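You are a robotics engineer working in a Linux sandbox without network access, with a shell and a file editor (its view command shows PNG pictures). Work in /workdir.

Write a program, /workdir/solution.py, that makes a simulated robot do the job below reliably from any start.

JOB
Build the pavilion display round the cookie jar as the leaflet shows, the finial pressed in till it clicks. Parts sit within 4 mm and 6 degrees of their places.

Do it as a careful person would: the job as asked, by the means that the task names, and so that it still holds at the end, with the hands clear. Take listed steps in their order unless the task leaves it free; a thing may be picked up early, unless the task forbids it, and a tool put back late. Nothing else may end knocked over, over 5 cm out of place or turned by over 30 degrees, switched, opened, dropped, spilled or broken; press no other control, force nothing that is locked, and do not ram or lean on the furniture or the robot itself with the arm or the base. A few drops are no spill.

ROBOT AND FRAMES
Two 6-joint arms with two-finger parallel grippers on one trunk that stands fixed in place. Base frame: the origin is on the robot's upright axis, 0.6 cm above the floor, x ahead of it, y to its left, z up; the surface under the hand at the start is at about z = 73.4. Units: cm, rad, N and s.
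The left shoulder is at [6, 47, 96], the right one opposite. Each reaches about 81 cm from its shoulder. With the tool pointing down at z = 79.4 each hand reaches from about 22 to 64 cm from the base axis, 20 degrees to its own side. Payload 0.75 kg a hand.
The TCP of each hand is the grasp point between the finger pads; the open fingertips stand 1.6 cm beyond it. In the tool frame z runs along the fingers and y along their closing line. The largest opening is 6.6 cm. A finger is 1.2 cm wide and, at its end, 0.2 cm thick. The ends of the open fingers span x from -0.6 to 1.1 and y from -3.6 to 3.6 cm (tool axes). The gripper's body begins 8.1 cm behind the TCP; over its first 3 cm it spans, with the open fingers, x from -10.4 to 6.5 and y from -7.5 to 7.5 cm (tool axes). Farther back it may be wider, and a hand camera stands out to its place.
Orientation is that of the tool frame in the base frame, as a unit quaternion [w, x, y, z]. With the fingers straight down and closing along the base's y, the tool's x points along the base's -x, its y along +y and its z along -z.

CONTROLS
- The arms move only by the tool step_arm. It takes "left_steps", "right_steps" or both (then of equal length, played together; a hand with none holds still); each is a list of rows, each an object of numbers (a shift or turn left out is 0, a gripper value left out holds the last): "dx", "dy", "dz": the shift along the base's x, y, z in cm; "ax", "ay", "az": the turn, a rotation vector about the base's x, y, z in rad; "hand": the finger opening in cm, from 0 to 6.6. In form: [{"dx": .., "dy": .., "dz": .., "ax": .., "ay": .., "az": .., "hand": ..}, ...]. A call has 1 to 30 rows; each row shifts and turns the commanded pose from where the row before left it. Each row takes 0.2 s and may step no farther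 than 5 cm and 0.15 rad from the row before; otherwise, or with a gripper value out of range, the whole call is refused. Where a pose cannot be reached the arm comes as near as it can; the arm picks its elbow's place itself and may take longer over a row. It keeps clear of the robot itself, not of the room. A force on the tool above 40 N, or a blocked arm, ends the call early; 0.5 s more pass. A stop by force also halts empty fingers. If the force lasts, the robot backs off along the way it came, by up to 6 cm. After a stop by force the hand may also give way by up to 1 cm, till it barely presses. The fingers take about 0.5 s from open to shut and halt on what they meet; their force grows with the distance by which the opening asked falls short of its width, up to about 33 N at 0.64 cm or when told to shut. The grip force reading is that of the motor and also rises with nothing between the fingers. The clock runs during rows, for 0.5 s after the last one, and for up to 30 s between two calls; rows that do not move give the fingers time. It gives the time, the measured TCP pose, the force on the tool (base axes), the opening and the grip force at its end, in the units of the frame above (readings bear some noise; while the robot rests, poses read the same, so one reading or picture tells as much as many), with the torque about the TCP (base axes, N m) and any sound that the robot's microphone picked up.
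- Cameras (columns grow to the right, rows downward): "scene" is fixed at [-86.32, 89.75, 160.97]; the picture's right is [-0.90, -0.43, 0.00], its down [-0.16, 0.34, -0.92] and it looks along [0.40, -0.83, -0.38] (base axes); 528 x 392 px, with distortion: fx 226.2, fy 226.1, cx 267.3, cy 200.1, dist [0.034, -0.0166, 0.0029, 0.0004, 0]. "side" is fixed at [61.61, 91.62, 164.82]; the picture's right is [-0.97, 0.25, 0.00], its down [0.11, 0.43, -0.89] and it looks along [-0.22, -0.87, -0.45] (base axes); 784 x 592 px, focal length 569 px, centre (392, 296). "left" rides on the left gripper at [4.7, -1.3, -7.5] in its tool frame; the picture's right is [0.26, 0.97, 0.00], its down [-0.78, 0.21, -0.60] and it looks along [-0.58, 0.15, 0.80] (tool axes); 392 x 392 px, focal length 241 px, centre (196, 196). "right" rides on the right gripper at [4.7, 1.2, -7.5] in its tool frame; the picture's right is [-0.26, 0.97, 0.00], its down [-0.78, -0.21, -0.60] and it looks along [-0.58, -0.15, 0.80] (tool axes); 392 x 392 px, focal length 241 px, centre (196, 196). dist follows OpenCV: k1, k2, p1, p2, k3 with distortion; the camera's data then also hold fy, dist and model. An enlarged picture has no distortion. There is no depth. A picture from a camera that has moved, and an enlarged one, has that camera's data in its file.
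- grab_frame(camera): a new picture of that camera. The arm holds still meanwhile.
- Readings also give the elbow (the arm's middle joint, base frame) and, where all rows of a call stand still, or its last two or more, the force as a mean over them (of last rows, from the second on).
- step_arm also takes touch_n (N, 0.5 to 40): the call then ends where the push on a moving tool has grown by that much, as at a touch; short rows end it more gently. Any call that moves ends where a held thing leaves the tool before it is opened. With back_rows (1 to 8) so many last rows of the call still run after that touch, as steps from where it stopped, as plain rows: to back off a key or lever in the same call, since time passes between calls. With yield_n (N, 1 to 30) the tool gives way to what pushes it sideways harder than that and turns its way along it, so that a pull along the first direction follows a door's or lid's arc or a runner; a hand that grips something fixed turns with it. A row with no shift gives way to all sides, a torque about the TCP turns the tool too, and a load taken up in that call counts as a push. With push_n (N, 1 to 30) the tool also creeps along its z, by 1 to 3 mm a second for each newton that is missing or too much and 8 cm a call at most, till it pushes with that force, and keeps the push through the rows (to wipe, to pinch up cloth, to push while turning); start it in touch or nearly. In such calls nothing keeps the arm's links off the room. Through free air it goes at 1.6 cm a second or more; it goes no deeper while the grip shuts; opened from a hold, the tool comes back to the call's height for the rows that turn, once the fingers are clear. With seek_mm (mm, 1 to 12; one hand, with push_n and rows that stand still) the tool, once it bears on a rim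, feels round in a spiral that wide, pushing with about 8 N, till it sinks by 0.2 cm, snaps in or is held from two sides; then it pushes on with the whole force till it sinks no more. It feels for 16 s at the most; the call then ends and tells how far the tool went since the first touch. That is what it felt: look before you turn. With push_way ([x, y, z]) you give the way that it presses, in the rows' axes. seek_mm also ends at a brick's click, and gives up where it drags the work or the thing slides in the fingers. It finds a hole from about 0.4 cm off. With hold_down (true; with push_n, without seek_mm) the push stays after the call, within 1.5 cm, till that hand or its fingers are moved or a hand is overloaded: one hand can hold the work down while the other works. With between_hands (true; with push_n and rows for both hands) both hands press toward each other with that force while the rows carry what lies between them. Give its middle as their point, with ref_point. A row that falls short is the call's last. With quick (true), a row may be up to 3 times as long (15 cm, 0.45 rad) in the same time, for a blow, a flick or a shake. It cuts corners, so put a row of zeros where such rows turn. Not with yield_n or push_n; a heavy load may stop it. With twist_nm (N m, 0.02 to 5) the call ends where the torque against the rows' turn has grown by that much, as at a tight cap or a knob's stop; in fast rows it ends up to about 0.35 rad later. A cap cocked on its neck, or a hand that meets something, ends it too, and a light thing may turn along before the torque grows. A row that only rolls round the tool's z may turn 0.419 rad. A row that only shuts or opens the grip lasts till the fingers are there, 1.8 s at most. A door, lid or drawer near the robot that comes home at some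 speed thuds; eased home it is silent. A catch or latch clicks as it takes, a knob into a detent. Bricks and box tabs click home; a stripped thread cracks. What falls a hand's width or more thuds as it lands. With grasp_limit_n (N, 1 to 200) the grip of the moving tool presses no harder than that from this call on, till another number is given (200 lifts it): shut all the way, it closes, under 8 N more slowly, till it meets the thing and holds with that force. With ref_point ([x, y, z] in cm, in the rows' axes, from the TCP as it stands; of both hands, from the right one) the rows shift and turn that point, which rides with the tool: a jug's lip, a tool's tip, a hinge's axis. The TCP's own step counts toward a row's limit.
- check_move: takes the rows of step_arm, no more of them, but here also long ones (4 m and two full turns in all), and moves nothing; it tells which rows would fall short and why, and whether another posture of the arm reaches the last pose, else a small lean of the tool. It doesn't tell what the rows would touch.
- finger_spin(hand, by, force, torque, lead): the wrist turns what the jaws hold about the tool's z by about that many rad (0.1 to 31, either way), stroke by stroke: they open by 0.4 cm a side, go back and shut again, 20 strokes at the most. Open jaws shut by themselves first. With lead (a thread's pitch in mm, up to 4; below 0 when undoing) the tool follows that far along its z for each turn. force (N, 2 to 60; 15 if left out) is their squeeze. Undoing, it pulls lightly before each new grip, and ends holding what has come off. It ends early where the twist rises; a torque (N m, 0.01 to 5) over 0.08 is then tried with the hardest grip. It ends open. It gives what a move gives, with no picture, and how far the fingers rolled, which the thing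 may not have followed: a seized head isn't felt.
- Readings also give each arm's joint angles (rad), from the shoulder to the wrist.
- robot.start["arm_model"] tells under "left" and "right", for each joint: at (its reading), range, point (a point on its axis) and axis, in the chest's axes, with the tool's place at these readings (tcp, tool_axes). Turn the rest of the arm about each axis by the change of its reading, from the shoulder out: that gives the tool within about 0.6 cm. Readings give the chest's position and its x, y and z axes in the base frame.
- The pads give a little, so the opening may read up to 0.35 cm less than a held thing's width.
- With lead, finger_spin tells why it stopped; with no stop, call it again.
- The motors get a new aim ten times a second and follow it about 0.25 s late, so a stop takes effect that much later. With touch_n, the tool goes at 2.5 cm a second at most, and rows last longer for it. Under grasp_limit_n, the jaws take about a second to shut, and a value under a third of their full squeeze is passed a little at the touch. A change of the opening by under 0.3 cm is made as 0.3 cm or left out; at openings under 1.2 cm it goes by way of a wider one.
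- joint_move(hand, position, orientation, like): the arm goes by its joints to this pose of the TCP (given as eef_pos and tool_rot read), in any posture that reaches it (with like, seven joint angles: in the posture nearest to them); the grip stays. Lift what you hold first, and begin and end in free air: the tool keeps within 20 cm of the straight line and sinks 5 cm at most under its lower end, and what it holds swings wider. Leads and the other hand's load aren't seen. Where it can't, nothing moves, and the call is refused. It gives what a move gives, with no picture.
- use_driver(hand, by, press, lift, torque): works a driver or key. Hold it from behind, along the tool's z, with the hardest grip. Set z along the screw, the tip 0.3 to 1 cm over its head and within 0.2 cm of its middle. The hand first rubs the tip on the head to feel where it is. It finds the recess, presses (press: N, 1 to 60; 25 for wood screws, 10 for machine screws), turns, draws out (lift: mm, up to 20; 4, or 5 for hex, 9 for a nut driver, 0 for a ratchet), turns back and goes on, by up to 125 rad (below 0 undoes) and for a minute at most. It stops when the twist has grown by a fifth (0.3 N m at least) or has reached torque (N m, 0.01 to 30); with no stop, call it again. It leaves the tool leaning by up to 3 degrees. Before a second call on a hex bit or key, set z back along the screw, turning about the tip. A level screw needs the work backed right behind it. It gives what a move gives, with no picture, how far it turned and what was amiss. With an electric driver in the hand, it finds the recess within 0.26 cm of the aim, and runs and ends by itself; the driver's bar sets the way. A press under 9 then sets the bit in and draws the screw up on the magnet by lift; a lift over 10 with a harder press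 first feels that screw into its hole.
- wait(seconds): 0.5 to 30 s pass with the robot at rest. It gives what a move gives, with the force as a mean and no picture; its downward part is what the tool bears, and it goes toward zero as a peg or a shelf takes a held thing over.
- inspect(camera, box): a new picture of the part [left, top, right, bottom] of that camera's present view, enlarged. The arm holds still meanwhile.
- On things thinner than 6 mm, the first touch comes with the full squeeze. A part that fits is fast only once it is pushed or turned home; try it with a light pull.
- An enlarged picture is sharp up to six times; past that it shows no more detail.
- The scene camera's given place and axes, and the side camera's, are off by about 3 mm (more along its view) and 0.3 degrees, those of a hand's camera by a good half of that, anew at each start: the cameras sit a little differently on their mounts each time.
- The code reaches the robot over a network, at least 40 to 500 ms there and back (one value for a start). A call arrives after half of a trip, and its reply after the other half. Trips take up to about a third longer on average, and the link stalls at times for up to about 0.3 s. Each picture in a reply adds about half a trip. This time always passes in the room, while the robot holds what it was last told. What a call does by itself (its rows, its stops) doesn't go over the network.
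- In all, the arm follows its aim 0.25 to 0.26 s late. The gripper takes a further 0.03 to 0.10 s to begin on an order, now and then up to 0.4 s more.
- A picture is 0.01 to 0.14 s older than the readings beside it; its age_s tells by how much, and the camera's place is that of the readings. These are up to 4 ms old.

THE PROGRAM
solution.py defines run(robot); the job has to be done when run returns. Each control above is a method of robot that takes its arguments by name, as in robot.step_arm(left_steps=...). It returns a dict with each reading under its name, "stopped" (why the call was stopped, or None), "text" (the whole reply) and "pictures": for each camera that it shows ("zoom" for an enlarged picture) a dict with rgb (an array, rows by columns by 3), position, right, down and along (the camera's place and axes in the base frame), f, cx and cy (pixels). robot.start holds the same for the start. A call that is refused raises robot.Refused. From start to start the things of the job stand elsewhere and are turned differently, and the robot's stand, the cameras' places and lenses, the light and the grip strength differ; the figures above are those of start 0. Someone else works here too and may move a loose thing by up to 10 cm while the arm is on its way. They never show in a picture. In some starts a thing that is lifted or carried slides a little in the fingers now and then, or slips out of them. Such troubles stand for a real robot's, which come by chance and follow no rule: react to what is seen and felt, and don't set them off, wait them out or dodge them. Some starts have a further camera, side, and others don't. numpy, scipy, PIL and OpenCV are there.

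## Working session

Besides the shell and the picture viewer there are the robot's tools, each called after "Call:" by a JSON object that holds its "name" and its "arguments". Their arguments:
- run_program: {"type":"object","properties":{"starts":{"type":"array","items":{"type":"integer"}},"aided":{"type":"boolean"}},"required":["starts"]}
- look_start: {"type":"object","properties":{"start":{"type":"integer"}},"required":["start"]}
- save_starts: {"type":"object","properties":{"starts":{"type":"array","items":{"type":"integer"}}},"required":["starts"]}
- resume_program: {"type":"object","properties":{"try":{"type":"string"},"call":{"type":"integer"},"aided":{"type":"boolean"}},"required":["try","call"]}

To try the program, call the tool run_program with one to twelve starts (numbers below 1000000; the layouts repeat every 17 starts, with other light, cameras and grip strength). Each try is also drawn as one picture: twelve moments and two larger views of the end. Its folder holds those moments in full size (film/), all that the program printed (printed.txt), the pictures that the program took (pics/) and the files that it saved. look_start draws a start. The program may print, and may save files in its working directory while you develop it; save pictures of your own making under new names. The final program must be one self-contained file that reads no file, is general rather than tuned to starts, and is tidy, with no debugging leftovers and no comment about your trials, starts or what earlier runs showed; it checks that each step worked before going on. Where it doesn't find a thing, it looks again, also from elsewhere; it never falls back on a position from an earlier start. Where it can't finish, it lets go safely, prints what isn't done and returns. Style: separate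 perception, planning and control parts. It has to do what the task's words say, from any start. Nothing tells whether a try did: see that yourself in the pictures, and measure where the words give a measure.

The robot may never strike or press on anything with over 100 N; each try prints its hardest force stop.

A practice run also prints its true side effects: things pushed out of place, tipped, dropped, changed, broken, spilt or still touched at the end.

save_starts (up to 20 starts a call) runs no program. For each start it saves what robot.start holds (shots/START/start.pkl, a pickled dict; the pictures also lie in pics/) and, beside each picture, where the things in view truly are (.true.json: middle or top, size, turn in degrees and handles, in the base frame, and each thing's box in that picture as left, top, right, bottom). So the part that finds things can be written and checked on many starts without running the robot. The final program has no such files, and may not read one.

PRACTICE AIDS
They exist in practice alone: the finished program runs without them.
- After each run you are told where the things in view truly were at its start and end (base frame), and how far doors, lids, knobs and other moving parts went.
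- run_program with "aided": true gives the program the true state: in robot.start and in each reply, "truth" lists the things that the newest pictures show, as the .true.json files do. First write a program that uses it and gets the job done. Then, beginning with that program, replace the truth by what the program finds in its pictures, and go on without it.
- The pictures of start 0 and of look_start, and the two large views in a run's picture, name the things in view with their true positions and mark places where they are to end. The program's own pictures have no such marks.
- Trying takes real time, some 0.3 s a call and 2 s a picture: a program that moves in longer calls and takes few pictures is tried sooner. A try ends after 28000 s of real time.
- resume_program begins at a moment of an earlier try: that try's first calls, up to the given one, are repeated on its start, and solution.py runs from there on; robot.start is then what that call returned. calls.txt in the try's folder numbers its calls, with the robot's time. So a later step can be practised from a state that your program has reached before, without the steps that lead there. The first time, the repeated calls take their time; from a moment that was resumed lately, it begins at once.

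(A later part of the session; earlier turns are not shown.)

```bash
cd /workdir && cat src/30_fit.py dev/lib.py dev/pshapes.py dev/G.json
```

```text
# =============================================================================
# Perception: fitting the shapes' outlines to edges in pictures
# =============================================================================

TABLE_RGB = np.array([200.0, 180.0, 160.0])
# Middle and spread of each material's (log red/green, log green/blue), once balanced on the table.
CHROMA = {"table": ((0.10, 0.12), (0.05, 0.07)),
          "wood": ((0.38, 0.42), (0.12, 0.15)),
          "pale": ((0.14, 0.34), (0.07, 0.13)),
          "tile": ((0.66, 0.24), (0.17, 0.12)),
          "red": ((0.95, 0.02), (0.28, 0.10)),
          "teal": ((-0.80, 0.02), (0.35, 0.10)),
          "gold": ((0.28, 1.10), (0.18, 0.45))}


def chroma(rgb):
    logs = np.log(rgb + 4.0)
    return logs[..., :2] - logs[..., 1:]


def likeness(rgb, material):
    """From 0 to 1, how well balanced colours match a material."""
    if material == "dark":
        return 1 / (1 + (rgb.max(-1) / 105) ** 6)
    middle, spread = CHROMA[material]
    return 1 / (1 + ((((chroma(rgb) - middle) / spread) ** 2).sum(-1) / 3.5) ** 3)


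def spread(shift, turn):
    """The covariance of a twist with these standard deviations (one each, or one per axis)."""
    return np.diag(np.r_[np.broadcast_to(shift, 3), np.broadcast_to(turn, 3)] ** 2 + 1e-10)


class Frame:
    """A pose that may ride on another frame and may carry a shape."""

    def __init__(self, local, parent=None, shape=None):
        self.local, self.parent, self.shape = local, parent, shape

    @property
    def world(self):
        return self.local if self.parent is None else self.parent.world @ self.local

    @property
    def middle(self):
        return apply(self.world, self.shape.middle)

    def chain(self):
        return [self] + (self.parent.chain() if self.parent else [])

    def attach(self, parent):
        self.local = self.world if parent is None else inverse(parent.world) @ self.world
        self.parent = parent

    def hides(self, points, eye, swell):
        back = inverse(self.world)
        return self.shape.hides(apply(back, points), apply(back, eye), swell)

    def jacobian(self, points, gradients):
        """How gradients . points changes with a twist of this frame that carries the points."""
        axes = self.parent.world[:3, :3] if self.parent else np.eye(3)
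        return np.c_[gradients @ axes, np.cross(points - self.world[:3, 3], gradients) @ axes]


class Picture:
    """A colour-balanced picture, with the frame (right, down, along) of its camera."""

    def __init__(self, data, camera, gain):
        self.rgb = (data["rgb"] * gain).astype(np.float32)
        self.camera, self.f = camera, data["f"]
        self.centre = np.array([data["cx"], data["cy"]]) - 0.5
        self.size = np.array(self.rgb.shape[1::-1])

    @property
    def eye(self):
        return self.camera.world[:3, 3]

    def project(self, points):
        v = apply(inverse(self.camera.world), points)
        depth = np.maximum(v[..., 2:], 1e-3)
        return self.f * v[..., :2] / depth + self.centre, depth[..., 0]

    def contains(self, pixels, margin=0):
        return ((pixels >= margin) & (pixels <= self.size - 1 - margin)).all(-1)

    def on_level(self, pixels, z):
        """Where the rays through these pixels meet the level z."""
        rays = np.c_[(np.atleast_2d(pixels) - self.centre) / self.f, np.ones(len(np.atleast_2d(pixels)))]
        rays = rays @ self.camera.world[:3, :3].T
        return self.eye + rays * ((z - self.eye[2]) / np.minimum(rays[:, 2:], -1e-3))

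    def sample(self, pixels, blur):
        grid = np.clip(pixels, -10, 2000).astype(np.float32)
        return cv2.remap(cv2.GaussianBlur(self.rgb, (0, 0), blur), grid[..., 0], grid[..., 1],
                         cv2.INTER_CUBIC, borderMode=cv2.BORDER_REPLICATE).clip(0)


class Scan:
    """Short lines across one body's expected outline in one picture, and the edges on them."""

    HALF, PEAKS = 32, 4

    def __init__(self, picture, body, blockers, unknowns):
        self.picture, self.body = picture, body
        T, eye, axes = body.world, picture.eye, picture.camera.world[:3, :3]
        spacing = max(6 * norm(body.middle - eye) / picture.f, body.shape.radius / 30)
        points, tangents, normals, materials, runs = body.shape.outline(apply(inverse(T), eye), spacing)
        points, tangents, normals = apply(T, points), tangents @ T[:3, :3].T, normals @ T[:3, :3].T
        pixels, depth = picture.project(points)
        keep = picture.contains(pixels, 5) & (depth > 2)
        for other in blockers:
            if other is not body and keep.any():
                keep[keep] = ~other.hides(points[keep] + 0.25 * unit(eye - points[keep]), eye, 0.03)
        self.points, self.pixels, self.materials, self.runs = (
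            a[keep] for a in (points, pixels, materials, runs))
        self.scale = picture.f / depth[keep]
        across = np.cross(tangents[keep], self.points - eye)
        across *= (np.sign((across * normals[keep]).sum(1)) / (norm(across @ axes[:, :2]) + 1e-9))[:, None]
        self.normals = across @ axes[:, :2]
        gradients = across * self.scale[:, None]
        self.jacobian = np.hstack([
            ((u in body.chain()) - (u in picture.camera.chain())) * u.jacobian(self.points, gradients)
            for u in unknowns])

    def measure(self, cov):
        """Scores edges along each line, as far out as the covariance lets the outline lie."""
        sigma = np.sqrt(((self.jacobian @ cov) * self.jacobian).sum(1))
        self.step = float(np.clip(2.6 * np.percentile(sigma, 80) / (self.HALF - 5), 0.8, 6))
        offsets = np.arange(-self.HALF, self.HALF + 1) * self.step
        grid = self.pixels[:, None] + offsets[:, None] * self.normals[:, None]
        along = (self.normals[:, None, ::-1] * (-1.6, 1.6))
        rgb = self.picture.sample(np.concatenate([grid - along, grid, grid + along]), 0.35 + 0.35 * self.step)
        rgb = rgb.reshape(3, *grid.shape[:2], 3).mean(0)
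        slope = norm(np.roll(rgb, -1, 1) - np.roll(rgb, 1, 1))
        inner = (np.roll(rgb, 2, 1) + np.roll(rgb, 3, 1)) / 2
        outer = (np.roll(rgb, -2, 1) + np.roll(rgb, -3, 1)) / 2
        brighter = np.log((outer.sum(-1) + 30) / (inner.sum(-1) + 30))
        contrast = np.hypot(norm(chroma(outer) - chroma(inner)) / 0.12, brighter / 0.3)
        match = np.empty_like(slope)
        for material in set(self.materials):
            rows = self.materials == material
            inside, outside = likeness(inner[rows], material), likeness(outer[rows], material)
            if material == "dark":
                outside = np.clip(1.15 - brighter[rows] / 0.4, 0, 1.15)
            match[rows] = inside * (1 - 0.8 * outside)
        before, after = np.roll(slope, 1, 1), np.roll(slope, -1, 1)
        sharp = slope / cv2.dilate(slope + 1e-6, np.ones((1, 7), np.uint8))
        score = match * contrast ** 2 / (1 + contrast ** 2) * sharp ** 2
        score *= (slope >= before) & (slope > after) & self.picture.contains(grid, 2)
        score[:, :4] = score[:, -4:] = 0
        self.profile = score.astype(np.float32)
        exact = offsets + self.step * (after - before) / np.maximum(2 * (2 * slope - before - after), 1e-6)
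        best = np.argsort(-score, 1)[:, :self.PEAKS]
        self.scores = np.take_along_axis(score, best, 1)
        self.offsets = np.take_along_axis(exact, best, 1) * (self.scores > 0)
        self.noise = np.hypot(0.7 * self.step, 0.025 * self.scale)
        bias = np.hypot(0.15 * self.step, 0.006 * self.scale)
        self.variance = self.noise ** 2 / 4 + np.bincount(self.runs)[self.runs] * bias ** 2


class Fit:
    """Moves frames, each within its prior covariance, till outlines lie on the pictures' edges."""

    CLUTTER = 0.06

    def __init__(self, sightings, priors, blockers):
        self.unknowns = list(priors)
        self.before = [u.local for u in self.unknowns]
        self.cov = np.zeros((6 * len(priors),) * 2)
        for k, u in enumerate(self.unknowns):
            self.cov[6 * k:6 * k + 6, 6 * k:6 * k + 6] = priors[u]
        self.information = np.linalg.inv(self.cov)
        self.moved = np.zeros(len(self.cov))
        search = self.cov
        for stage in range(5):
            self.scans = [Scan(*s, blockers, self.unknowns) for s in sightings]
            self.scans = [s for s in self.scans if len(s.points) > 2]
            if not self.scans:
                break
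            for scan in self.scans:
                scan.measure(search)
            change, pixels = self._solve(search, (40, 12, 4, 1, 1)[stage])
            for u, twist in zip(self.unknowns, change.reshape(-1, 6)):
                u.local = twisted(u.local, twist)
            self.moved = np.concatenate([twist_to(T, u.local) for T, u in zip(self.before, self.unknowns)])
            if pixels < 2.5 and max(s.step for s in self.scans) < 1:
                break
            search = 9 * self.cov + 0.02 * search

    def _solve(self, search, starts):
        J, offsets, scores, noise, variance, profile = (
            np.concatenate([getattr(s, name) for s in self.scans])
            for name in ("jacobian", "offsets", "scores", "noise", "variance", "profile"))
        steps = np.concatenate([np.full(len(s.points), s.step) for s in self.scans])
        sigma = np.sqrt(((J @ search) * J).sum(1))
        x = np.zeros((1, J.shape[1]))
        if starts > 1:
            draws = np.random.default_rng(0).standard_normal((60 * starts, J.shape[1]))
            draws = draws * np.linspace(0.3, 1.3, len(draws))[:, None] @ np.linalg.cholesky(search).T
            width = 2 * int(np.clip(np.median(sigma / steps) / 4, 1, 3)) + 1
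            wide = np.log1p(cv2.dilate(profile, np.ones((1, width), np.uint8)) / self.CLUTTER)
            columns = np.clip(np.rint(draws @ (J.T / steps)) + Scan.HALF, 0, 2 * Scan.HALF).astype(int)
            worth = cv2.blur(wide, (width, 1))[np.arange(len(J)), columns].sum(1) - self._cost(draws)
            x = np.vstack([x, draws[np.argsort(-worth)[:starts - 1]]])
        for slack in (0.3, 0.2, 0.13, 0.08, 0.05, 0.03, 0.01, 0, 0, 0):
            width = np.hypot(noise, slack * sigma)
            near = scores * np.exp(-0.5 * ((offsets - (x @ J.T)[..., None]) / width[:, None]) ** 2)
            near /= (self.CLUTTER + near.sum(-1, keepdims=True)) * (variance + width ** 2 - noise ** 2)[:, None]
            hessian = (J.T * near.sum(-1)[:, None]) @ J + self.information
            pull = (near * offsets).sum(-1) @ J - self.information @ self.moved
            x = np.linalg.solve(hessian, pull[..., None])[..., 0]
        near = (scores * np.exp(-0.5 * ((offsets - (x @ J.T)[..., None]) / noise[:, None]) ** 2)).sum(-1)
        best = np.argmax(np.log1p(near / self.CLUTTER).sum(1) - self._cost(x))
        self.cov = np.linalg.inv(hessian[best])
        bounds = np.cumsum([len(s.points) for s in self.scans])[:-1]
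        for scan, found in zip(self.scans, np.split(near[best], bounds)):
            scan.support = np.minimum(found / (2 * self.CLUTTER), 1)
        return x[best], np.abs(J @ x[best]).max()

    def _cost(self, changes):
        total = changes + self.moved
        return 1.5 * ((total @ self.information) * total).sum(1)

    def support(self, body, camera=None):
        """The share and the number of a body's outline points that found their edge."""
        found = [s.support for s in self.scans if s.body is body and camera in (None, s.picture.camera)]
        found = np.concatenate(found) if found else np.zeros(1)
        return found.mean(), found.sum()

    def covariance(self, frame):
        k = 6 * self.unknowns.index(frame)
        return self.cov[k:k + 6, k:k + 6]

    def doubt(self, a, b, point):
        """How unsure, along x, y and z, the place of a point on frame a is against frame b."""
        J = np.hstack([((u in a.chain()) - (u in b.chain())) * u.jacobian(np.tile(point, (3, 1)), np.eye(3))
                       for u in self.unknowns])
        return np.sqrt(np.diag(J @ self.cov @ J.T))

    def undo(self):
        for u, T in zip(self.unknowns, self.before):
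            u.local = T


import pickle,glob,sys,time,json,os
exec(''.join(open('/workdir/src/'+f).read() for f in ('10_math.py','20_solids.py','30_fit.py')))
exec(open('/workdir/dev/pshapes.py').read())
if os.path.exists('/workdir/dev/G.json'): G.update(json.load(open('/workdir/dev/G.json')))
np.set_printoptions(precision=3,suppress=True,linewidth=200)
def camT(e):
    R=np.c_[e['right'],e['down'],e['along']];u,_,v=np.linalg.svd(R);return pose(e['position'],u@v)
def gain_of(es):
    px=np.concatenate([e['rgb'][::4,::4].reshape(-1,3) for e in es]).astype(float)
    c=chroma(px);m=np.array([.1,.12]);k=px.sum(1)>250
    for r in(.15,.1,.06,.05): 
        kk=k&(norm(c-m)<r);m=np.median(c[kk],0)
    return TABLE_RGB/np.median(px[kk],0)
def true_pose(t):
    n=t['name'];c=np.array(t['centre']);R=rot_z(np.radians(t['yaw']));z=t['foot_top_z'][0]
    z=(z+c[2]-t['size'][2]/2+t['foot_top_z'][1]-t['size'][2])/3 if n!='finial' else z
    T=pose([c[0],c[1],z],R)
    if 'plinth' in n: T=T@pose([0,1.2,0])
    if n=='post': T=T@pose([0,0,1.6])
    if n=='finial': T=pose(c,R@rot_y(-np.pi/2))@pose([0,0,-1.3])
    return n.replace('pavilion ','').replace('cookie ','').replace('post h','h'),T
def draw(pic,scans,s=2):
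    im=cv2.resize(pic.rgb.clip(0,255).astype(np.uint8)[...,::-1],None,fx=s,fy=s,interpolation=cv2.INTER_CUBIC)
    for sc in scans:
        if sc.picture is pic:
            for p,k in zip(sc.pixels,sc.support):
                cv2.circle(im,tuple(np.rint(((p+.5)*s-.5)*8).astype(int).tolist()),8,(0,255,0) if k>.5 else (255,0,255),-1,cv2.LINE_AA,3)
    return im
def tile(ims,c,out):
    h=max(i.shape[0] for i in ims);w=max(i.shape[1] for i in ims)
    ims=[cv2.copyMakeBorder(i,0,h-i.shape[0],0,w-i.shape[1],0) for i in ims]
    while len(ims)%c: ims.append(ims[0]*0)
    cv2.imwrite(out,np.vstack([np.hstack(ims[i:i+c]) for i in range(0,len(ims),c)]))
def q2R(q): return Rotation.from_quat([q[1],q[2],q[3],q[0]]).as_matrix()
def toolT(r,h): return pose(r[h+'_eef_pos'],q2R(r[h+'_tool_rot']))
MOUNT={'left':pose([4.636,-1.243,-7.461],rot([-0.5436,-0.4188,1.2645])),'right':pose([4.713,1.309,-7.563],rot([-0.448,-0.5823,1.7603]))}
def fingers(w):
    S=[]
    for s in(-1,1):
        S.append(Solid([(i*x,s*(w/2+y),z) for i in(-1,1) for x,y,z in [(.65,0,1.65),(.65,.25,1.65),(1.9,2.3,-3.6),(2,0,-6),(2,2.3,-6)]]))
        S.append(Solid([(x,s*(w/2+y),z) for y in(.1,2.8) for x,z in [(0,-3.6),(2.2,-3.6),(2.9,-4.6),(2.9,-8),(-2,-8),(-2,-6.3)]]))
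    return Shape('f',S)
def load(*pats):
    L=[]
    for pat in pats:
      for f in sorted(glob.glob(f'/workdir/runs/{pat}/log.pkl')):
        l=pickle.load(open(f,'rb'))
        g={h:gain_of([e for e in l if e['h']==h]) for h in set(e['h'] for e in l)}
        for e in l: e['gain']=g[e['h']];e['run']=f.split('/')[-2]
        L+=l
    return L
# parametric shapes for calibration
G=dict(z0=.2,px=10,py=8,pz=2.8,hx=7.2,hy=5.2,hr=.55,hc=.1,sw=3,s1=1.9,s2=.95,
 jr=2.75,j0=4.5,j1=5.5,j2=2.6,jz=5.7,
 pr=.5,b0=1.3,b1=.35,b2=1.5,b3=1.0,sr=.8,sz=9.7,tr=.35,t1=13.7,t2=.2,tz=13.9,
 bw=.8,bh=1.6,ll=8.5,lh=7,sl=6.5,sh=5,br=.4,bc=.1,
 wx=9.8,wy=7.8,wz=1.2,ex=10.5,ey=8.5,ez=.1,fx=4.4,fy=3.4,fz=3.6,nx=2.5,ny=1.7,nz=5.4,nc=.2,wr=.16,wa=1.35,wb=3.65,
 kx=4,ky=3,kz=2.2,gx=5.1,gy=4.1,mx=2.5,my=.7,mz=7.5,rx=2.5,ry=.7,rz=9.1,rr=.3,rc=.08,kr=.14,ka=2.3,kb=7.5,
 fr=.25,f0=.9,f1=.55,f2=.35,f3=.35,f4=1.5,f5=.8,f6=2.4,f7=.35,f8=3.5,f9=.05,fa=.55,
 ox=11.5,oy=3,oz=2.4,orr=.35)
Q=[(1,1),(1,-1),(-1,-1),(-1,1)]
def mk(name,G):
    g=type('g',(),G)
    if name=='plinth': return Shape(name,[Block([(g.z0,g.px,g.py),(g.pz,g.px,g.py)],'wood'),Block([(g.z0,g.sw,.6),(g.s1,g.sw,.6)],None,(0,-8.6)),Block([(g.z0,g.sw,.6),(g.s2,g.sw,.6)],'wood',(0,-9.8))],[Hole((i*g.hx,j*g.hy,g.pz),g.hr,g.hc) for i,j in Q])
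    if name=='jar': return Shape(name,[Turned([(0,2.6),(g.j0,2.6)],None),Turned([(g.j0,g.jr),(g.j1,g.jr),(g.jz,g.j2)],'teal')])
    if name=='post': return Shape(name,[Turned([(-1.6,g.pr-.1),(-1.5,g.pr),(0,g.pr)],'wood'),Turned([(0,g.b0),(g.b1,g.b0),(g.b2,g.b3)],'dark'),Turned([(g.b2,g.sr),(g.sz,g.sr)],'wood'),Turned([(g.sz,g.tr),(g.t1,g.tr),(g.tz,g.t2)],'pale')])
    if name in('long beam','short beam'):
        l,h,m=(g.ll,g.lh,'red') if name[0]=='l' else (g.sl,g.sh,'teal')
        return Shape(name,[Block([(0,l,g.bw),(g.bh,l,g.bw)],m)],[Hole((i*h,0,z),g.br,g.bc,f) for i in(-1,1) for z,f in((0,-1),(g.bh,1))])
    if name=='wide roof': return Shape(name,[Block([(0,g.wx,g.wy),(g.wz,g.wx,g.wy)],'wood'),Hip([(g.wz,g.ex,g.ey),(g.fz,g.fx,g.fy)]),Block([(g.fz,g.nx,g.ny),(g.nz-g.nc,g.nx,g.ny),(g.nz,g.nx-g.nc,g.ny-g.nc)],'pale')]+[rod((i*g.ex,j*g.ey,g.wa),(i*g.fx,j*g.fy,g.wb),g.wr,'tile') for i,j in Q],[Hole((i*g.hx,j*g.hy,0),.42,.1,-1) for i,j in Q])
    if name=='steep roof': return Shape(name,[Block([(0,g.kx,g.ky),(g.kz,g.kx,g.ky)],'wood'),Hip([(g.kz,g.gx,g.gy),(g.mz,g.mx,g.my)]),Block([(g.mz,g.rx,g.ry),(g.rz,g.rx,g.ry)],'tile')]+[rod((i*g.gx,j*g.gy,g.ka),(i*g.mx,j*g.my,g.kb),g.kr,'tile') for i,j in Q],[Hole((0,0,g.rz),g.rr,g.rc)])
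    if name=='finial': return Shape(name,[Turned([(-g.f0,g.fr-.07),(-g.f0+.08,g.fr),(0,g.fr)],'gold'),Turned([(0,g.f1),(g.f2,g.f1),(g.fa,g.f3)],'gold'),Turned([(g.fa,g.f3),(g.f4,g.f5),(g.f6,g.f7)],'gold'),Turned([(g.f6,g.f7),(g.f8,g.f9)],'gold')])
    if name=='holder': return Shape(name,[Block([(0,g.ox,g.oy),(g.oz,g.ox,g.oy)],'pale')],[Hole((9,0,g.oz),g.orr,.08)])
{"hx": 7, "hy": 5, "hr": 0.61, "hc": 0.08, "py": 7.975, "pz": 2.8, "sw": 2.9854, "s2": 1.0525, "z0": 0.24, "ll": 8.4777, "bw": 0.778, "bh": 1.57, "br": 0.4, "bc": 0.09, "sl": 6.4865, "j0": 4.6198, "j1": 5.5667, "j2": 2.6716, "wx": 10.0666, "wy": 7.8532, "wz": 0.8515, "ey": 8.5536, "fz": 3.3941, "nx": 2.5552, "ny": 1.7504, "nc": 0.3622, "wr": 0.1549, "wa": 0.9491, "kx": 4.0856, "ky": 3.0872, "kz": 2.117, "gy": 4.1293, "rx": 2.7289, "ry": 0.7271, "rr": 0.305, "rc": 0.0775, "kr": 0.1622, "ka": 2.2648, "kb": 7.46, "mx": 2.5402, "my": 0.7749, "oy": 2.9467, "b0": 1.27, "b1": 0.3854, "b2": 1.3881, "b3": 0.9742, "sr": 0.82, "sz": 9.979, "tr": 0.3454, "t1": 13.6035, "t2": 0.1831, "tz": 13.9, "orr": 0.35, "fr": 0.2898, "f0": 0.9, "f1": 0.6818, "f2": 0.3, "f3": 0.5912, "f4": 1.8289, "f6": 2.7047, "f7": 0.2693, "f8": 3.5, "fa": 0.55, "px": 9.98}
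```

```bash
cd /workdir && cat dev/xbase.py dev/layouts.py dev/kin.py dev/mont.py; cat solution.py | tail -80
```

```text
import numpy as np, pickle, time, cv2
from scipy.spatial.transform import Rotation as Rot
np.set_printoptions(precision=3,suppress=True,linewidth=200)
def q2R(q): return Rot.from_quat([q[1],q[2],q[3],q[0]]).as_matrix()
def Rz(a): c,s=np.cos(a),np.sin(a); return np.array([[c,-s,0],[s,c,0],[0,0,1.]])
def Ry(a): c,s=np.cos(a),np.sin(a); return np.array([[c,0,s],[0,1,0],[-s,0,c]])
def Rx(a): c,s=np.cos(a),np.sin(a); return np.array([[1,0,0],[0,c,-s],[0,s,c]])
def rv(R): return Rot.from_matrix(R).as_rotvec()
def ex(v): return Rot.from_rotvec(v).as_matrix()
SH={'left':np.array([6,47,96.]),'right':np.array([6,-47,96.])}
def fk(h,q):
    a,b,c,d,e,f=q
    R=Rz(a)@Ry(b+c)@Rz(d)@Ry(e)@Rz(f)
    w=SH[h]+Rz(a)@(Ry(b)@[5.95,0,30]+Ry(b+c)@[0,0,30])
    return w+19.98*R[:,2],R
def ik(h,p,R):
    w=p-19.98*R[:,2]-SH[h];a=np.arctan2(w[1],w[0]);r=np.hypot(*w[:2]);D=np.linalg.norm(w)
    L=np.hypot(5.95,30);o=np.arctan2(5.95,30)
    k=(D*D-L*L-900)/(60*L)
    if abs(k)>1: return None
    g=np.arccos(k);b=np.arctan2(r,w[2])-np.arctan2(30*np.sin(g),L+30*np.cos(g))-o;c=g+o
    M=(Rz(a)@Ry(b+c)).T@R
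    s=1 if M[0,2]>0 else -1
    e=s*np.arccos(np.clip(M[2,2],-1,1));d=np.arctan2(s*M[1,2],s*M[0,2]);f=np.arctan2(s*M[2,1],-s*M[2,0])
    return np.array([a,b,c,d,e,f])
def joints(r,h):
    q=np.array(r[h+'_joint angles'])[[0,1,3,4,5,6]]
    return q*([-1,1,1,-1,1,-1] if h=='left' else 1)
def tool(az,tilt=0,roll=0): return Rz(az)@Ry(np.pi-tilt)@Rz(roll)
CAMP={'left':np.array([4.63,-1.25,-7.47]),'right':np.array([4.7,1.3,-7.57])}
CAMD={'left':np.array([-.577,.153,.803]),'right':np.array([-.577,-.153,.803])}
class X:
    def __init__(s,robot):
        s.robot=robot;s.r=robot.start;s.log=[]
        s.cmd={h:s.pose(h) for h in SH}
    def pose(s,h): return np.array(s.r[h+'_eef_pos']),q2R(s.r[h+'_tool_rot'])
    def truth(s,name): return [t for t in s.robot.start['truth'] if t['name']==name]
    def path(s,h,poses,hand=None,**kw):
        rows=[];p0,R0=s.cmd[h]
        for p,R in poses:
            v=np.r_[p-p0,rv(R@R0.T)];p0,R0=p,R
            rows.append(dict(zip('dx dy dz ax ay az'.split(),map(float,v))))
            if hand is not None: rows[-1]['hand']=hand
        for i in range(0,len(rows),30):
            s.r=s.robot.step_arm(**{h+'_steps':rows[i:i+30]},**kw)
            if s.r['stopped']:
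                print('STOP',s.r['stopped']);s.cmd[h]=s.pose(h);return False
        s.cmd[h]=(p0,R0);return True
    def line(s,h,p,R=None,step=3,hand=None,n=None,**kw):
        p0,R0=s.cmd[h];p=np.array(p,float);R=R0 if R is None else R;v=rv(R@R0.T)
        n=n or int(max(np.linalg.norm(p-p0)/step,np.linalg.norm(v)/0.13))+1
        return s.path(h,[(p0+(p-p0)*t,ex(v*t)@R0) for t in np.arange(1,n+1)/n],hand,**kw)
    def rel(s,h,d,**kw): return s.line(h,s.cmd[h][0]+d,**kw)
    def go(s,h,p,R,hand=None):
        q0=ik(h,*s.cmd[h]);q1=ik(h,np.array(p,float),R)
        if q1 is None or abs(q1[5])>3.0 or q1[4]>2.15 or q1[1]>1.2: print('unreachable',p,q1);return False
        n=2
        while True:
            P=[fk(h,q0+(q1-q0)*t) for t in np.arange(n+1)/n]
            if all(np.linalg.norm(a[0]-b[0])<4 and np.linalg.norm(rv(a[1]@b[1].T))<0.14 for a,b in zip(P,P[1:])):break
            n+=1
        return s.path(h,P[1:],hand)
    def grip(s,h,w,**kw): s.r=s.robot.step_arm(**{h+'_steps':[dict(hand=w),{}]},**kw)
    def pic(s,h,tag='',box=None):
        if box is None: r=s.robot.grab_frame(camera=h);c=r['pictures'][h]
        else: r=s.robot.inspect(camera=h,box=[float(b) for b in box]);c=r['pictures']['zoom']
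        e=dict(c,tag=tag,h=h,box=box,r={k:v for k,v in s.r.items() if k not in('pictures','text')},cmd=dict(s.cmd),truth=r.get('truth'))
        s.log.append(e);return e
    def lookat(s,h,target,dist,tilt,roll,daz=0):
        target=np.array(target,float);v=target-SH[h];R=tool(np.arctan2(v[1],v[0])+daz,tilt,roll)
        p=target-R@(CAMP[h]+dist*CAMD[h])
        return p,R
    def err(s,h):
        p,R=s.pose(h);return np.r_[p-s.cmd[h][0],np.degrees(rv(R@s.cmd[h][1].T))]
    def save(s): pickle.dump(s.log,open('log.pkl','wb'))
    def settle(s,h,p,R,n=3,hand=None):
        for i in range(n):
            pm,Rm=s.pose(h);s.line(h,s.cmd[h][0]+(p-pm),ex(rv(R@Rm.T))@s.cmd[h][1],hand=hand)
    def zoom(s,h,P,mag,tag=''):
        if h in SH:
            p,R=s.pose(h);c=s.robot.start['pictures'][h];R0=q2R(s.robot.start[h+'_tool_rot'])
            Rc=R@R0.T@np.c_[c['right'],c['down'],c['along']];pc=p+R@CAMP[h]
        else:
            c=s.robot.start['pictures'][h];Rc=np.c_[c['right'],c['down'],c['along']];pc=c['position']
        v=Rc.T@(np.array(P)-pc);H,W=c['rgb'].shape[:2]
        u=np.clip(v[0]/v[2]*c['f']+c['cx'],W/2/mag,W-W/2/mag);w=np.clip(v[1]/v[2]*c['f']+c['cy'],H/2/mag,H-H/2/mag)
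        return s.pic(h,tag,np.round([u-W/2/mag,w-H/2/mag,u+W/2/mag,w+H/2/mag]))
_f=open('out.txt','w')
import builtins
def print(*a): builtins.print(*a,file=_f,flush=True)
def down(yaw): return Rz(yaw)@Ry(np.pi)
def wrap(a,p=2*np.pi): return (a+p/2)%p-p/2
import json,glob,pickle,numpy as np,cv2
def things(s):
    seen={}
    for f in glob.glob(f'shots/{s}/pics/*.true.json'):
        for t in json.load(open(f))['things']:
            seen[(t['name'],tuple(t['centre']))]=t
    return sorted(seen.values(),key=lambda t:t['name'])
if __name__=='__main__':
  ims=[]
  for s in range(17):
    d=pickle.load(open(f'shots/{s}/start.pkl','rb'))
    print('==',s,'L',d['left_eef_pos'],'R',d['right_eef_pos'],'chest',d['chest position'],d['arm_model']['left']['point'][1],{k:(v['position'].tolist(),v['f']) for k,v in d['pictures'].items() if k in('side','scene')})
    im=np.full((400,520,3),255,np.uint8)
    P=lambda x,y:(int(260-y*3),int(380-x*3.0))
    out=[]
    for t in things(s):
        if t['name']!='post': out.append(f"{t['name'].replace('pavilion ','')} {t['centre'][0]},{t['centre'][1]} y{t['yaw']:.0f}")
        if t['name']=='pavilion plinth': out.append(f"z{t['foot_top_z'][0]}")
        a=np.radians(t['yaw']);sx,sy=t['size'][:2]
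        c=[(t['centre'][0]+np.cos(a)*u*sx/2-np.sin(a)*v*sy/2,t['centre'][1]+np.sin(a)*u*sx/2+np.cos(a)*v*sy/2) for u,v in((1,1),(1,-1),(-1,-1),(-1,1))]
        cv2.polylines(im,[np.array([P(*p) for p in c])],True,(0,0,200),1)
        cv2.putText(im,t['name'].split()[-1][:3] if t['name']!='post' else '',P(*t['centre'][:2]),0,0.35,(0,0,0))
    for sy in(47,-47):
        cv2.circle(im,P(6,sy),4,(200,0,0),-1);cv2.circle(im,P(6,sy),int(60*3),(200,0,0),1)
    cv2.putText(im,str(s),(5,20),0,0.7,(0,0,0))
    print('  ','; '.join(out))
    ims.append(im[90:])
  ims+= [ims[0]*0]*3
  cv2.imwrite('pics/layouts.png',np.vstack([np.hstack(ims[i*4:i*4+4]) for i in range(5)]))
  sz={}
  for s in range(17):
    for t in things(s): sz.setdefault(t['name'],set()).add((tuple(t['size']),t['tilt']))
  print(sz)
from lib import *
SH={'left':np.array([6,47,96.]),'right':np.array([6,-47,96.])}
def chain(h,q):
    a,b,c,d,e,f=q
    R1=rot_z(a);R2=R1@rot_y(b);R3=R1@rot_y(b+c);R4=R3@rot_z(d);R5=R4@rot_y(e);R6=R5@rot_z(f)
    S=SH[h];E=S+R2@[5.95,0,30];W=E+30*R3[:,2];T=pose(W+19.98*R6[:,2],R6)
    return T,np.array([S,S,E,W,W,W]),np.array([UP,R1[:,1],R1[:,1],R3[:,2],R4[:,1],R5[:,2]])
def joints(r,h):
    q=np.array(r[h+'_joint angles'])[[0,1,3,4,5,6]]
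    return q*([-1,1,1,-1,1,-1] if h=='left' else 1)
def jac(h,q):
    T,P,A=chain(h,q);return np.vstack([np.cross(A,T[:3,3]-P).T,A.T])
def grav(h,q):
    T,P,A=chain(h,q)
    ms=[(.8,(P[1]+2*P[2])/3,1),(.75,(P[2]+P[3]*1.5)/2.5,2),(.65,apply(T,[.6,0,-11.5]),5)]
    return np.array([sum(m*A[i]@np.cross(c-P[i],-UP)*.0981 for m,c,k in ms if k>=i) for i in range(6)])
if __name__=='__main__':
  for d in pickle.load(open('res_plinth.pkl','rb')):
    if d['h']=='side':continue
    h=d['h'];q=joints(d['r'],h);Tr=chain(h,q)[0];Tt=d['true']@inverse(MOUNT[h]);tw=twist_to(Tr,Tt);J=jac(h,q)
    lag=np.linalg.solve(J,twist_to(Tr,pose(*d['cmd'][h])))
    f=lambda v,k=1:' '.join(f'{x:5.{k}f}' for x in v)
    print(d['run'][9:],f(q[1:]),'|p',f(tw[:3]),'|dq',f(np.degrees(np.linalg.solve(J,tw))),'|g',f(grav(h,q)[1:5],2),'|lag',f(np.degrees(lag)),'|',f'{norm(Tr[:3,3]-d["r"][h+"_eef_pos"]):.2f} {norm((Tr@MOUNT[h]-d["read"])[:3,3]):.2f}')
import sys,cv2,numpy as np,argparse,os
p=argparse.ArgumentParser();p.add_argument('out');p.add_argument('files',nargs='+');p.add_argument('-c',type=int,default=3);p.add_argument('-s',type=float,default=1);p.add_argument('-r',action='store_true')
a=p.parse_args()
ims=[]
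for f in a.files:
    im=cv2.imread(f)
    if a.r: im=im[::-1,::-1].copy()
    im=cv2.resize(im,None,fx=a.s,fy=a.s,interpolation=cv2.INTER_CUBIC if a.s>1 else cv2.INTER_AREA)
    cv2.putText(im,os.path.basename(f)[:-4],(3,14),0,0.45,(0,255,255),1)
    ims.append(im)
h=max(i.shape[0] for i in ims);w=max(i.shape[1] for i in ims)
ims=[cv2.copyMakeBorder(i,0,h-i.shape[0],0,w-i.shape[1],0) for i in ims]
while len(ims)%a.c: ims.append(ims[0]*0)
cv2.imwrite(a.out,np.vstack([np.hstack(ims[i:i+a.c]) for i in range(0,len(ims),a.c)]))
    def pose(s,h): return np.array(s.r[h+'_eef_pos']),q2R(s.r[h+'_tool_rot'])
    def truth(s,name): return [t for t in s.robot.start['truth'] if t['name']==name]
    def path(s,h,poses,hand=None,**kw):
        rows=[];p0,R0=s.cmd[h]
        for p,R in poses:
            v=np.r_[p-p0,rv(R@R0.T)];p0,R0=p,R
            rows.append(dict(zip('dx dy dz ax ay az'.split(),map(float,v))))
            if hand is not None: rows[-1]['hand']=hand
        for i in range(0,len(rows),30):
            s.r=s.robot.step_arm(**{h+'_steps':rows[i:i+30]},**kw)
            if s.r['stopped']:
                print('STOP',s.r['stopped']);s.cmd[h]=s.pose(h);return False
        s.cmd[h]=(p0,R0);return True
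    def line(s,h,p,R=None,step=3,hand=None,n=None,**kw):
        p0,R0=s.cmd[h];p=np.array(p,float);R=R0 if R is None else R;v=rv(R@R0.T)
        n=n or int(max(np.linalg.norm(p-p0)/step,np.linalg.norm(v)/0.13))+1
        return s.path(h,[(p0+(p-p0)*t,ex(v*t)@R0) for t in np.arange(1,n+1)/n],hand,**kw)
    def rel(s,h,d,**kw): return s.line(h,s.cmd[h][0]+d,**kw)
    def go(s,h,p,R,hand=None):
        q0=ik(h,*s.cmd[h]);q1=ik(h,np.array(p,float),R)
        if q1 is None or abs(q1[5])>3.0 or q1[4]>2.15 or q1[1]>1.2: print('unreachable',p,q1);return False
        n=2
        while True:
            P=[fk(h,q0+(q1-q0)*t) for t in np.arange(n+1)/n]
            if all(np.linalg.norm(a[0]-b[0])<4 and np.linalg.norm(rv(a[1]@b[1].T))<0.14 for a,b in zip(P,P[1:])):break
            n+=1
        return s.path(h,P[1:],hand)
    def grip(s,h,w,**kw): s.r=s.robot.step_arm(**{h+'_steps':[dict(hand=w),{}]},**kw)
    def pic(s,h,tag='',box=None):
        if box is None: r=s.robot.grab_frame(camera=h);c=r['pictures'][h]
        else: r=s.robot.inspect(camera=h,box=[float(b) for b in box]);c=r['pictures']['zoom']
        e=dict(c,tag=tag,h=h,box=box,r={k:v for k,v in s.r.items() if k not in('pictures','text')},cmd=dict(s.cmd),truth=r.get('truth'))
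        s.log.append(e);return e
    def lookat(s,h,target,dist,tilt,roll,daz=0):
        target=np.array(target,float);v=target-SH[h];R=tool(np.arctan2(v[1],v[0])+daz,tilt,roll)
        p=target-R@(CAMP[h]+dist*CAMD[h])
        return p,R
    def err(s,h):
        p,R=s.pose(h);return np.r_[p-s.cmd[h][0],np.degrees(rv(R@s.cmd[h][1].T))]
    def save(s): pickle.dump(s.log,open('log.pkl','wb'))
    def settle(s,h,p,R,n=3,hand=None):
        for i in range(n):
            pm,Rm=s.pose(h);s.line(h,s.cmd[h][0]+(p-pm),ex(rv(R@Rm.T))@s.cmd[h][1],hand=hand)
    def zoom(s,h,P,mag,tag=''):
        if h in SH:
            p,R=s.pose(h);c=s.robot.start['pictures'][h];R0=q2R(s.robot.start[h+'_tool_rot'])
            Rc=R@R0.T@np.c_[c['right'],c['down'],c['along']];pc=p+R@CAMP[h]
        else:
            c=s.robot.start['pictures'][h];Rc=np.c_[c['right'],c['down'],c['along']];pc=c['position']
        v=Rc.T@(np.array(P)-pc);H,W=c['rgb'].shape[:2]
        u=np.clip(v[0]/v[2]*c['f']+c['cx'],W/2/mag,W-W/2/mag);w=np.clip(v[1]/v[2]*c['f']+c['cy'],H/2/mag,H-H/2/mag)
        return s.pic(h,tag,np.round([u-W/2/mag,w-H/2/mag,u+W/2/mag,w+H/2/mag]))
_f=open('out.txt','w')
import builtins
def print(*a): builtins.print(*a,file=_f,flush=True)
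def down(yaw): return Rz(yaw)@Ry(np.pi)
def wrap(a,p=2*np.pi): return (a+p/2)%p-p/2
def run(robot):
    x=X(robot);h='right';L=[];rng=np.random.default_rng(1)
    def rec(tag): L.append((tag,ik(h,*x.cmd[h]),joints(x.r,h),x.r[h+'_contact_force'],x.r['time_s'],x.r[h+'_eef_pos'],x.r[h+'_ft_torque']))
    def jm(q):
        p,R=fk(h,q);qq=Rot.from_matrix(R).as_quat()
        x.r=robot.joint_move(hand=h,position=p.tolist(),orientation=[qq[3],*qq[:3]],like=[q[0],q[1],0,*q[2:]]);x.cmd[h]=(p,R)
    for k,q in enumerate(([.6,.2,1.6,0,1.2,0],[.7,.75,.95,.3,.7,1.])):
        q=np.array(q);jm(q);rec(k)
        for s in range(150):
            x.line(h,*fk(h,q+rng.uniform(-1,1,6)*np.radians([.7,2.2,1.6,1.3,1.3,1.2])),n=2);rec(k)
    pickle.dump(L,open('id.pkl','wb'))
    t=x.truth('pavilion plinth')[0]
    if t['centre'][0]>60:
        a=np.radians(t['yaw']);c=np.array(t['centre'])+Rz(a)@[0,1.2,1.4]
        R=tool(.5,.75);tip=c-1.6*R[:,2];x.grip(h,0)
        x.go(h,tip+[0,0,15],R);x.line(h,tip+[0,0,2]);x.settle(h,tip+[0,0,1],R)
        for i in range(20):
            x.rel(h,[0,0,-.2]);print(x.pose(h)[0]-tip,x.r[h+'_contact_force'])
            if x.r[h+'_contact_force'][2]>8:break
        x.rel(h,[0,0,.3]);x.pic(h)
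        for i in range(10):
            x.rel(h,[-.8,-.6,0],step=.3);print(x.pose(h)[0]-tip,x.r[h+'_contact_force'])
        x.pic(h);x.rel(h,[0,0,15])
```

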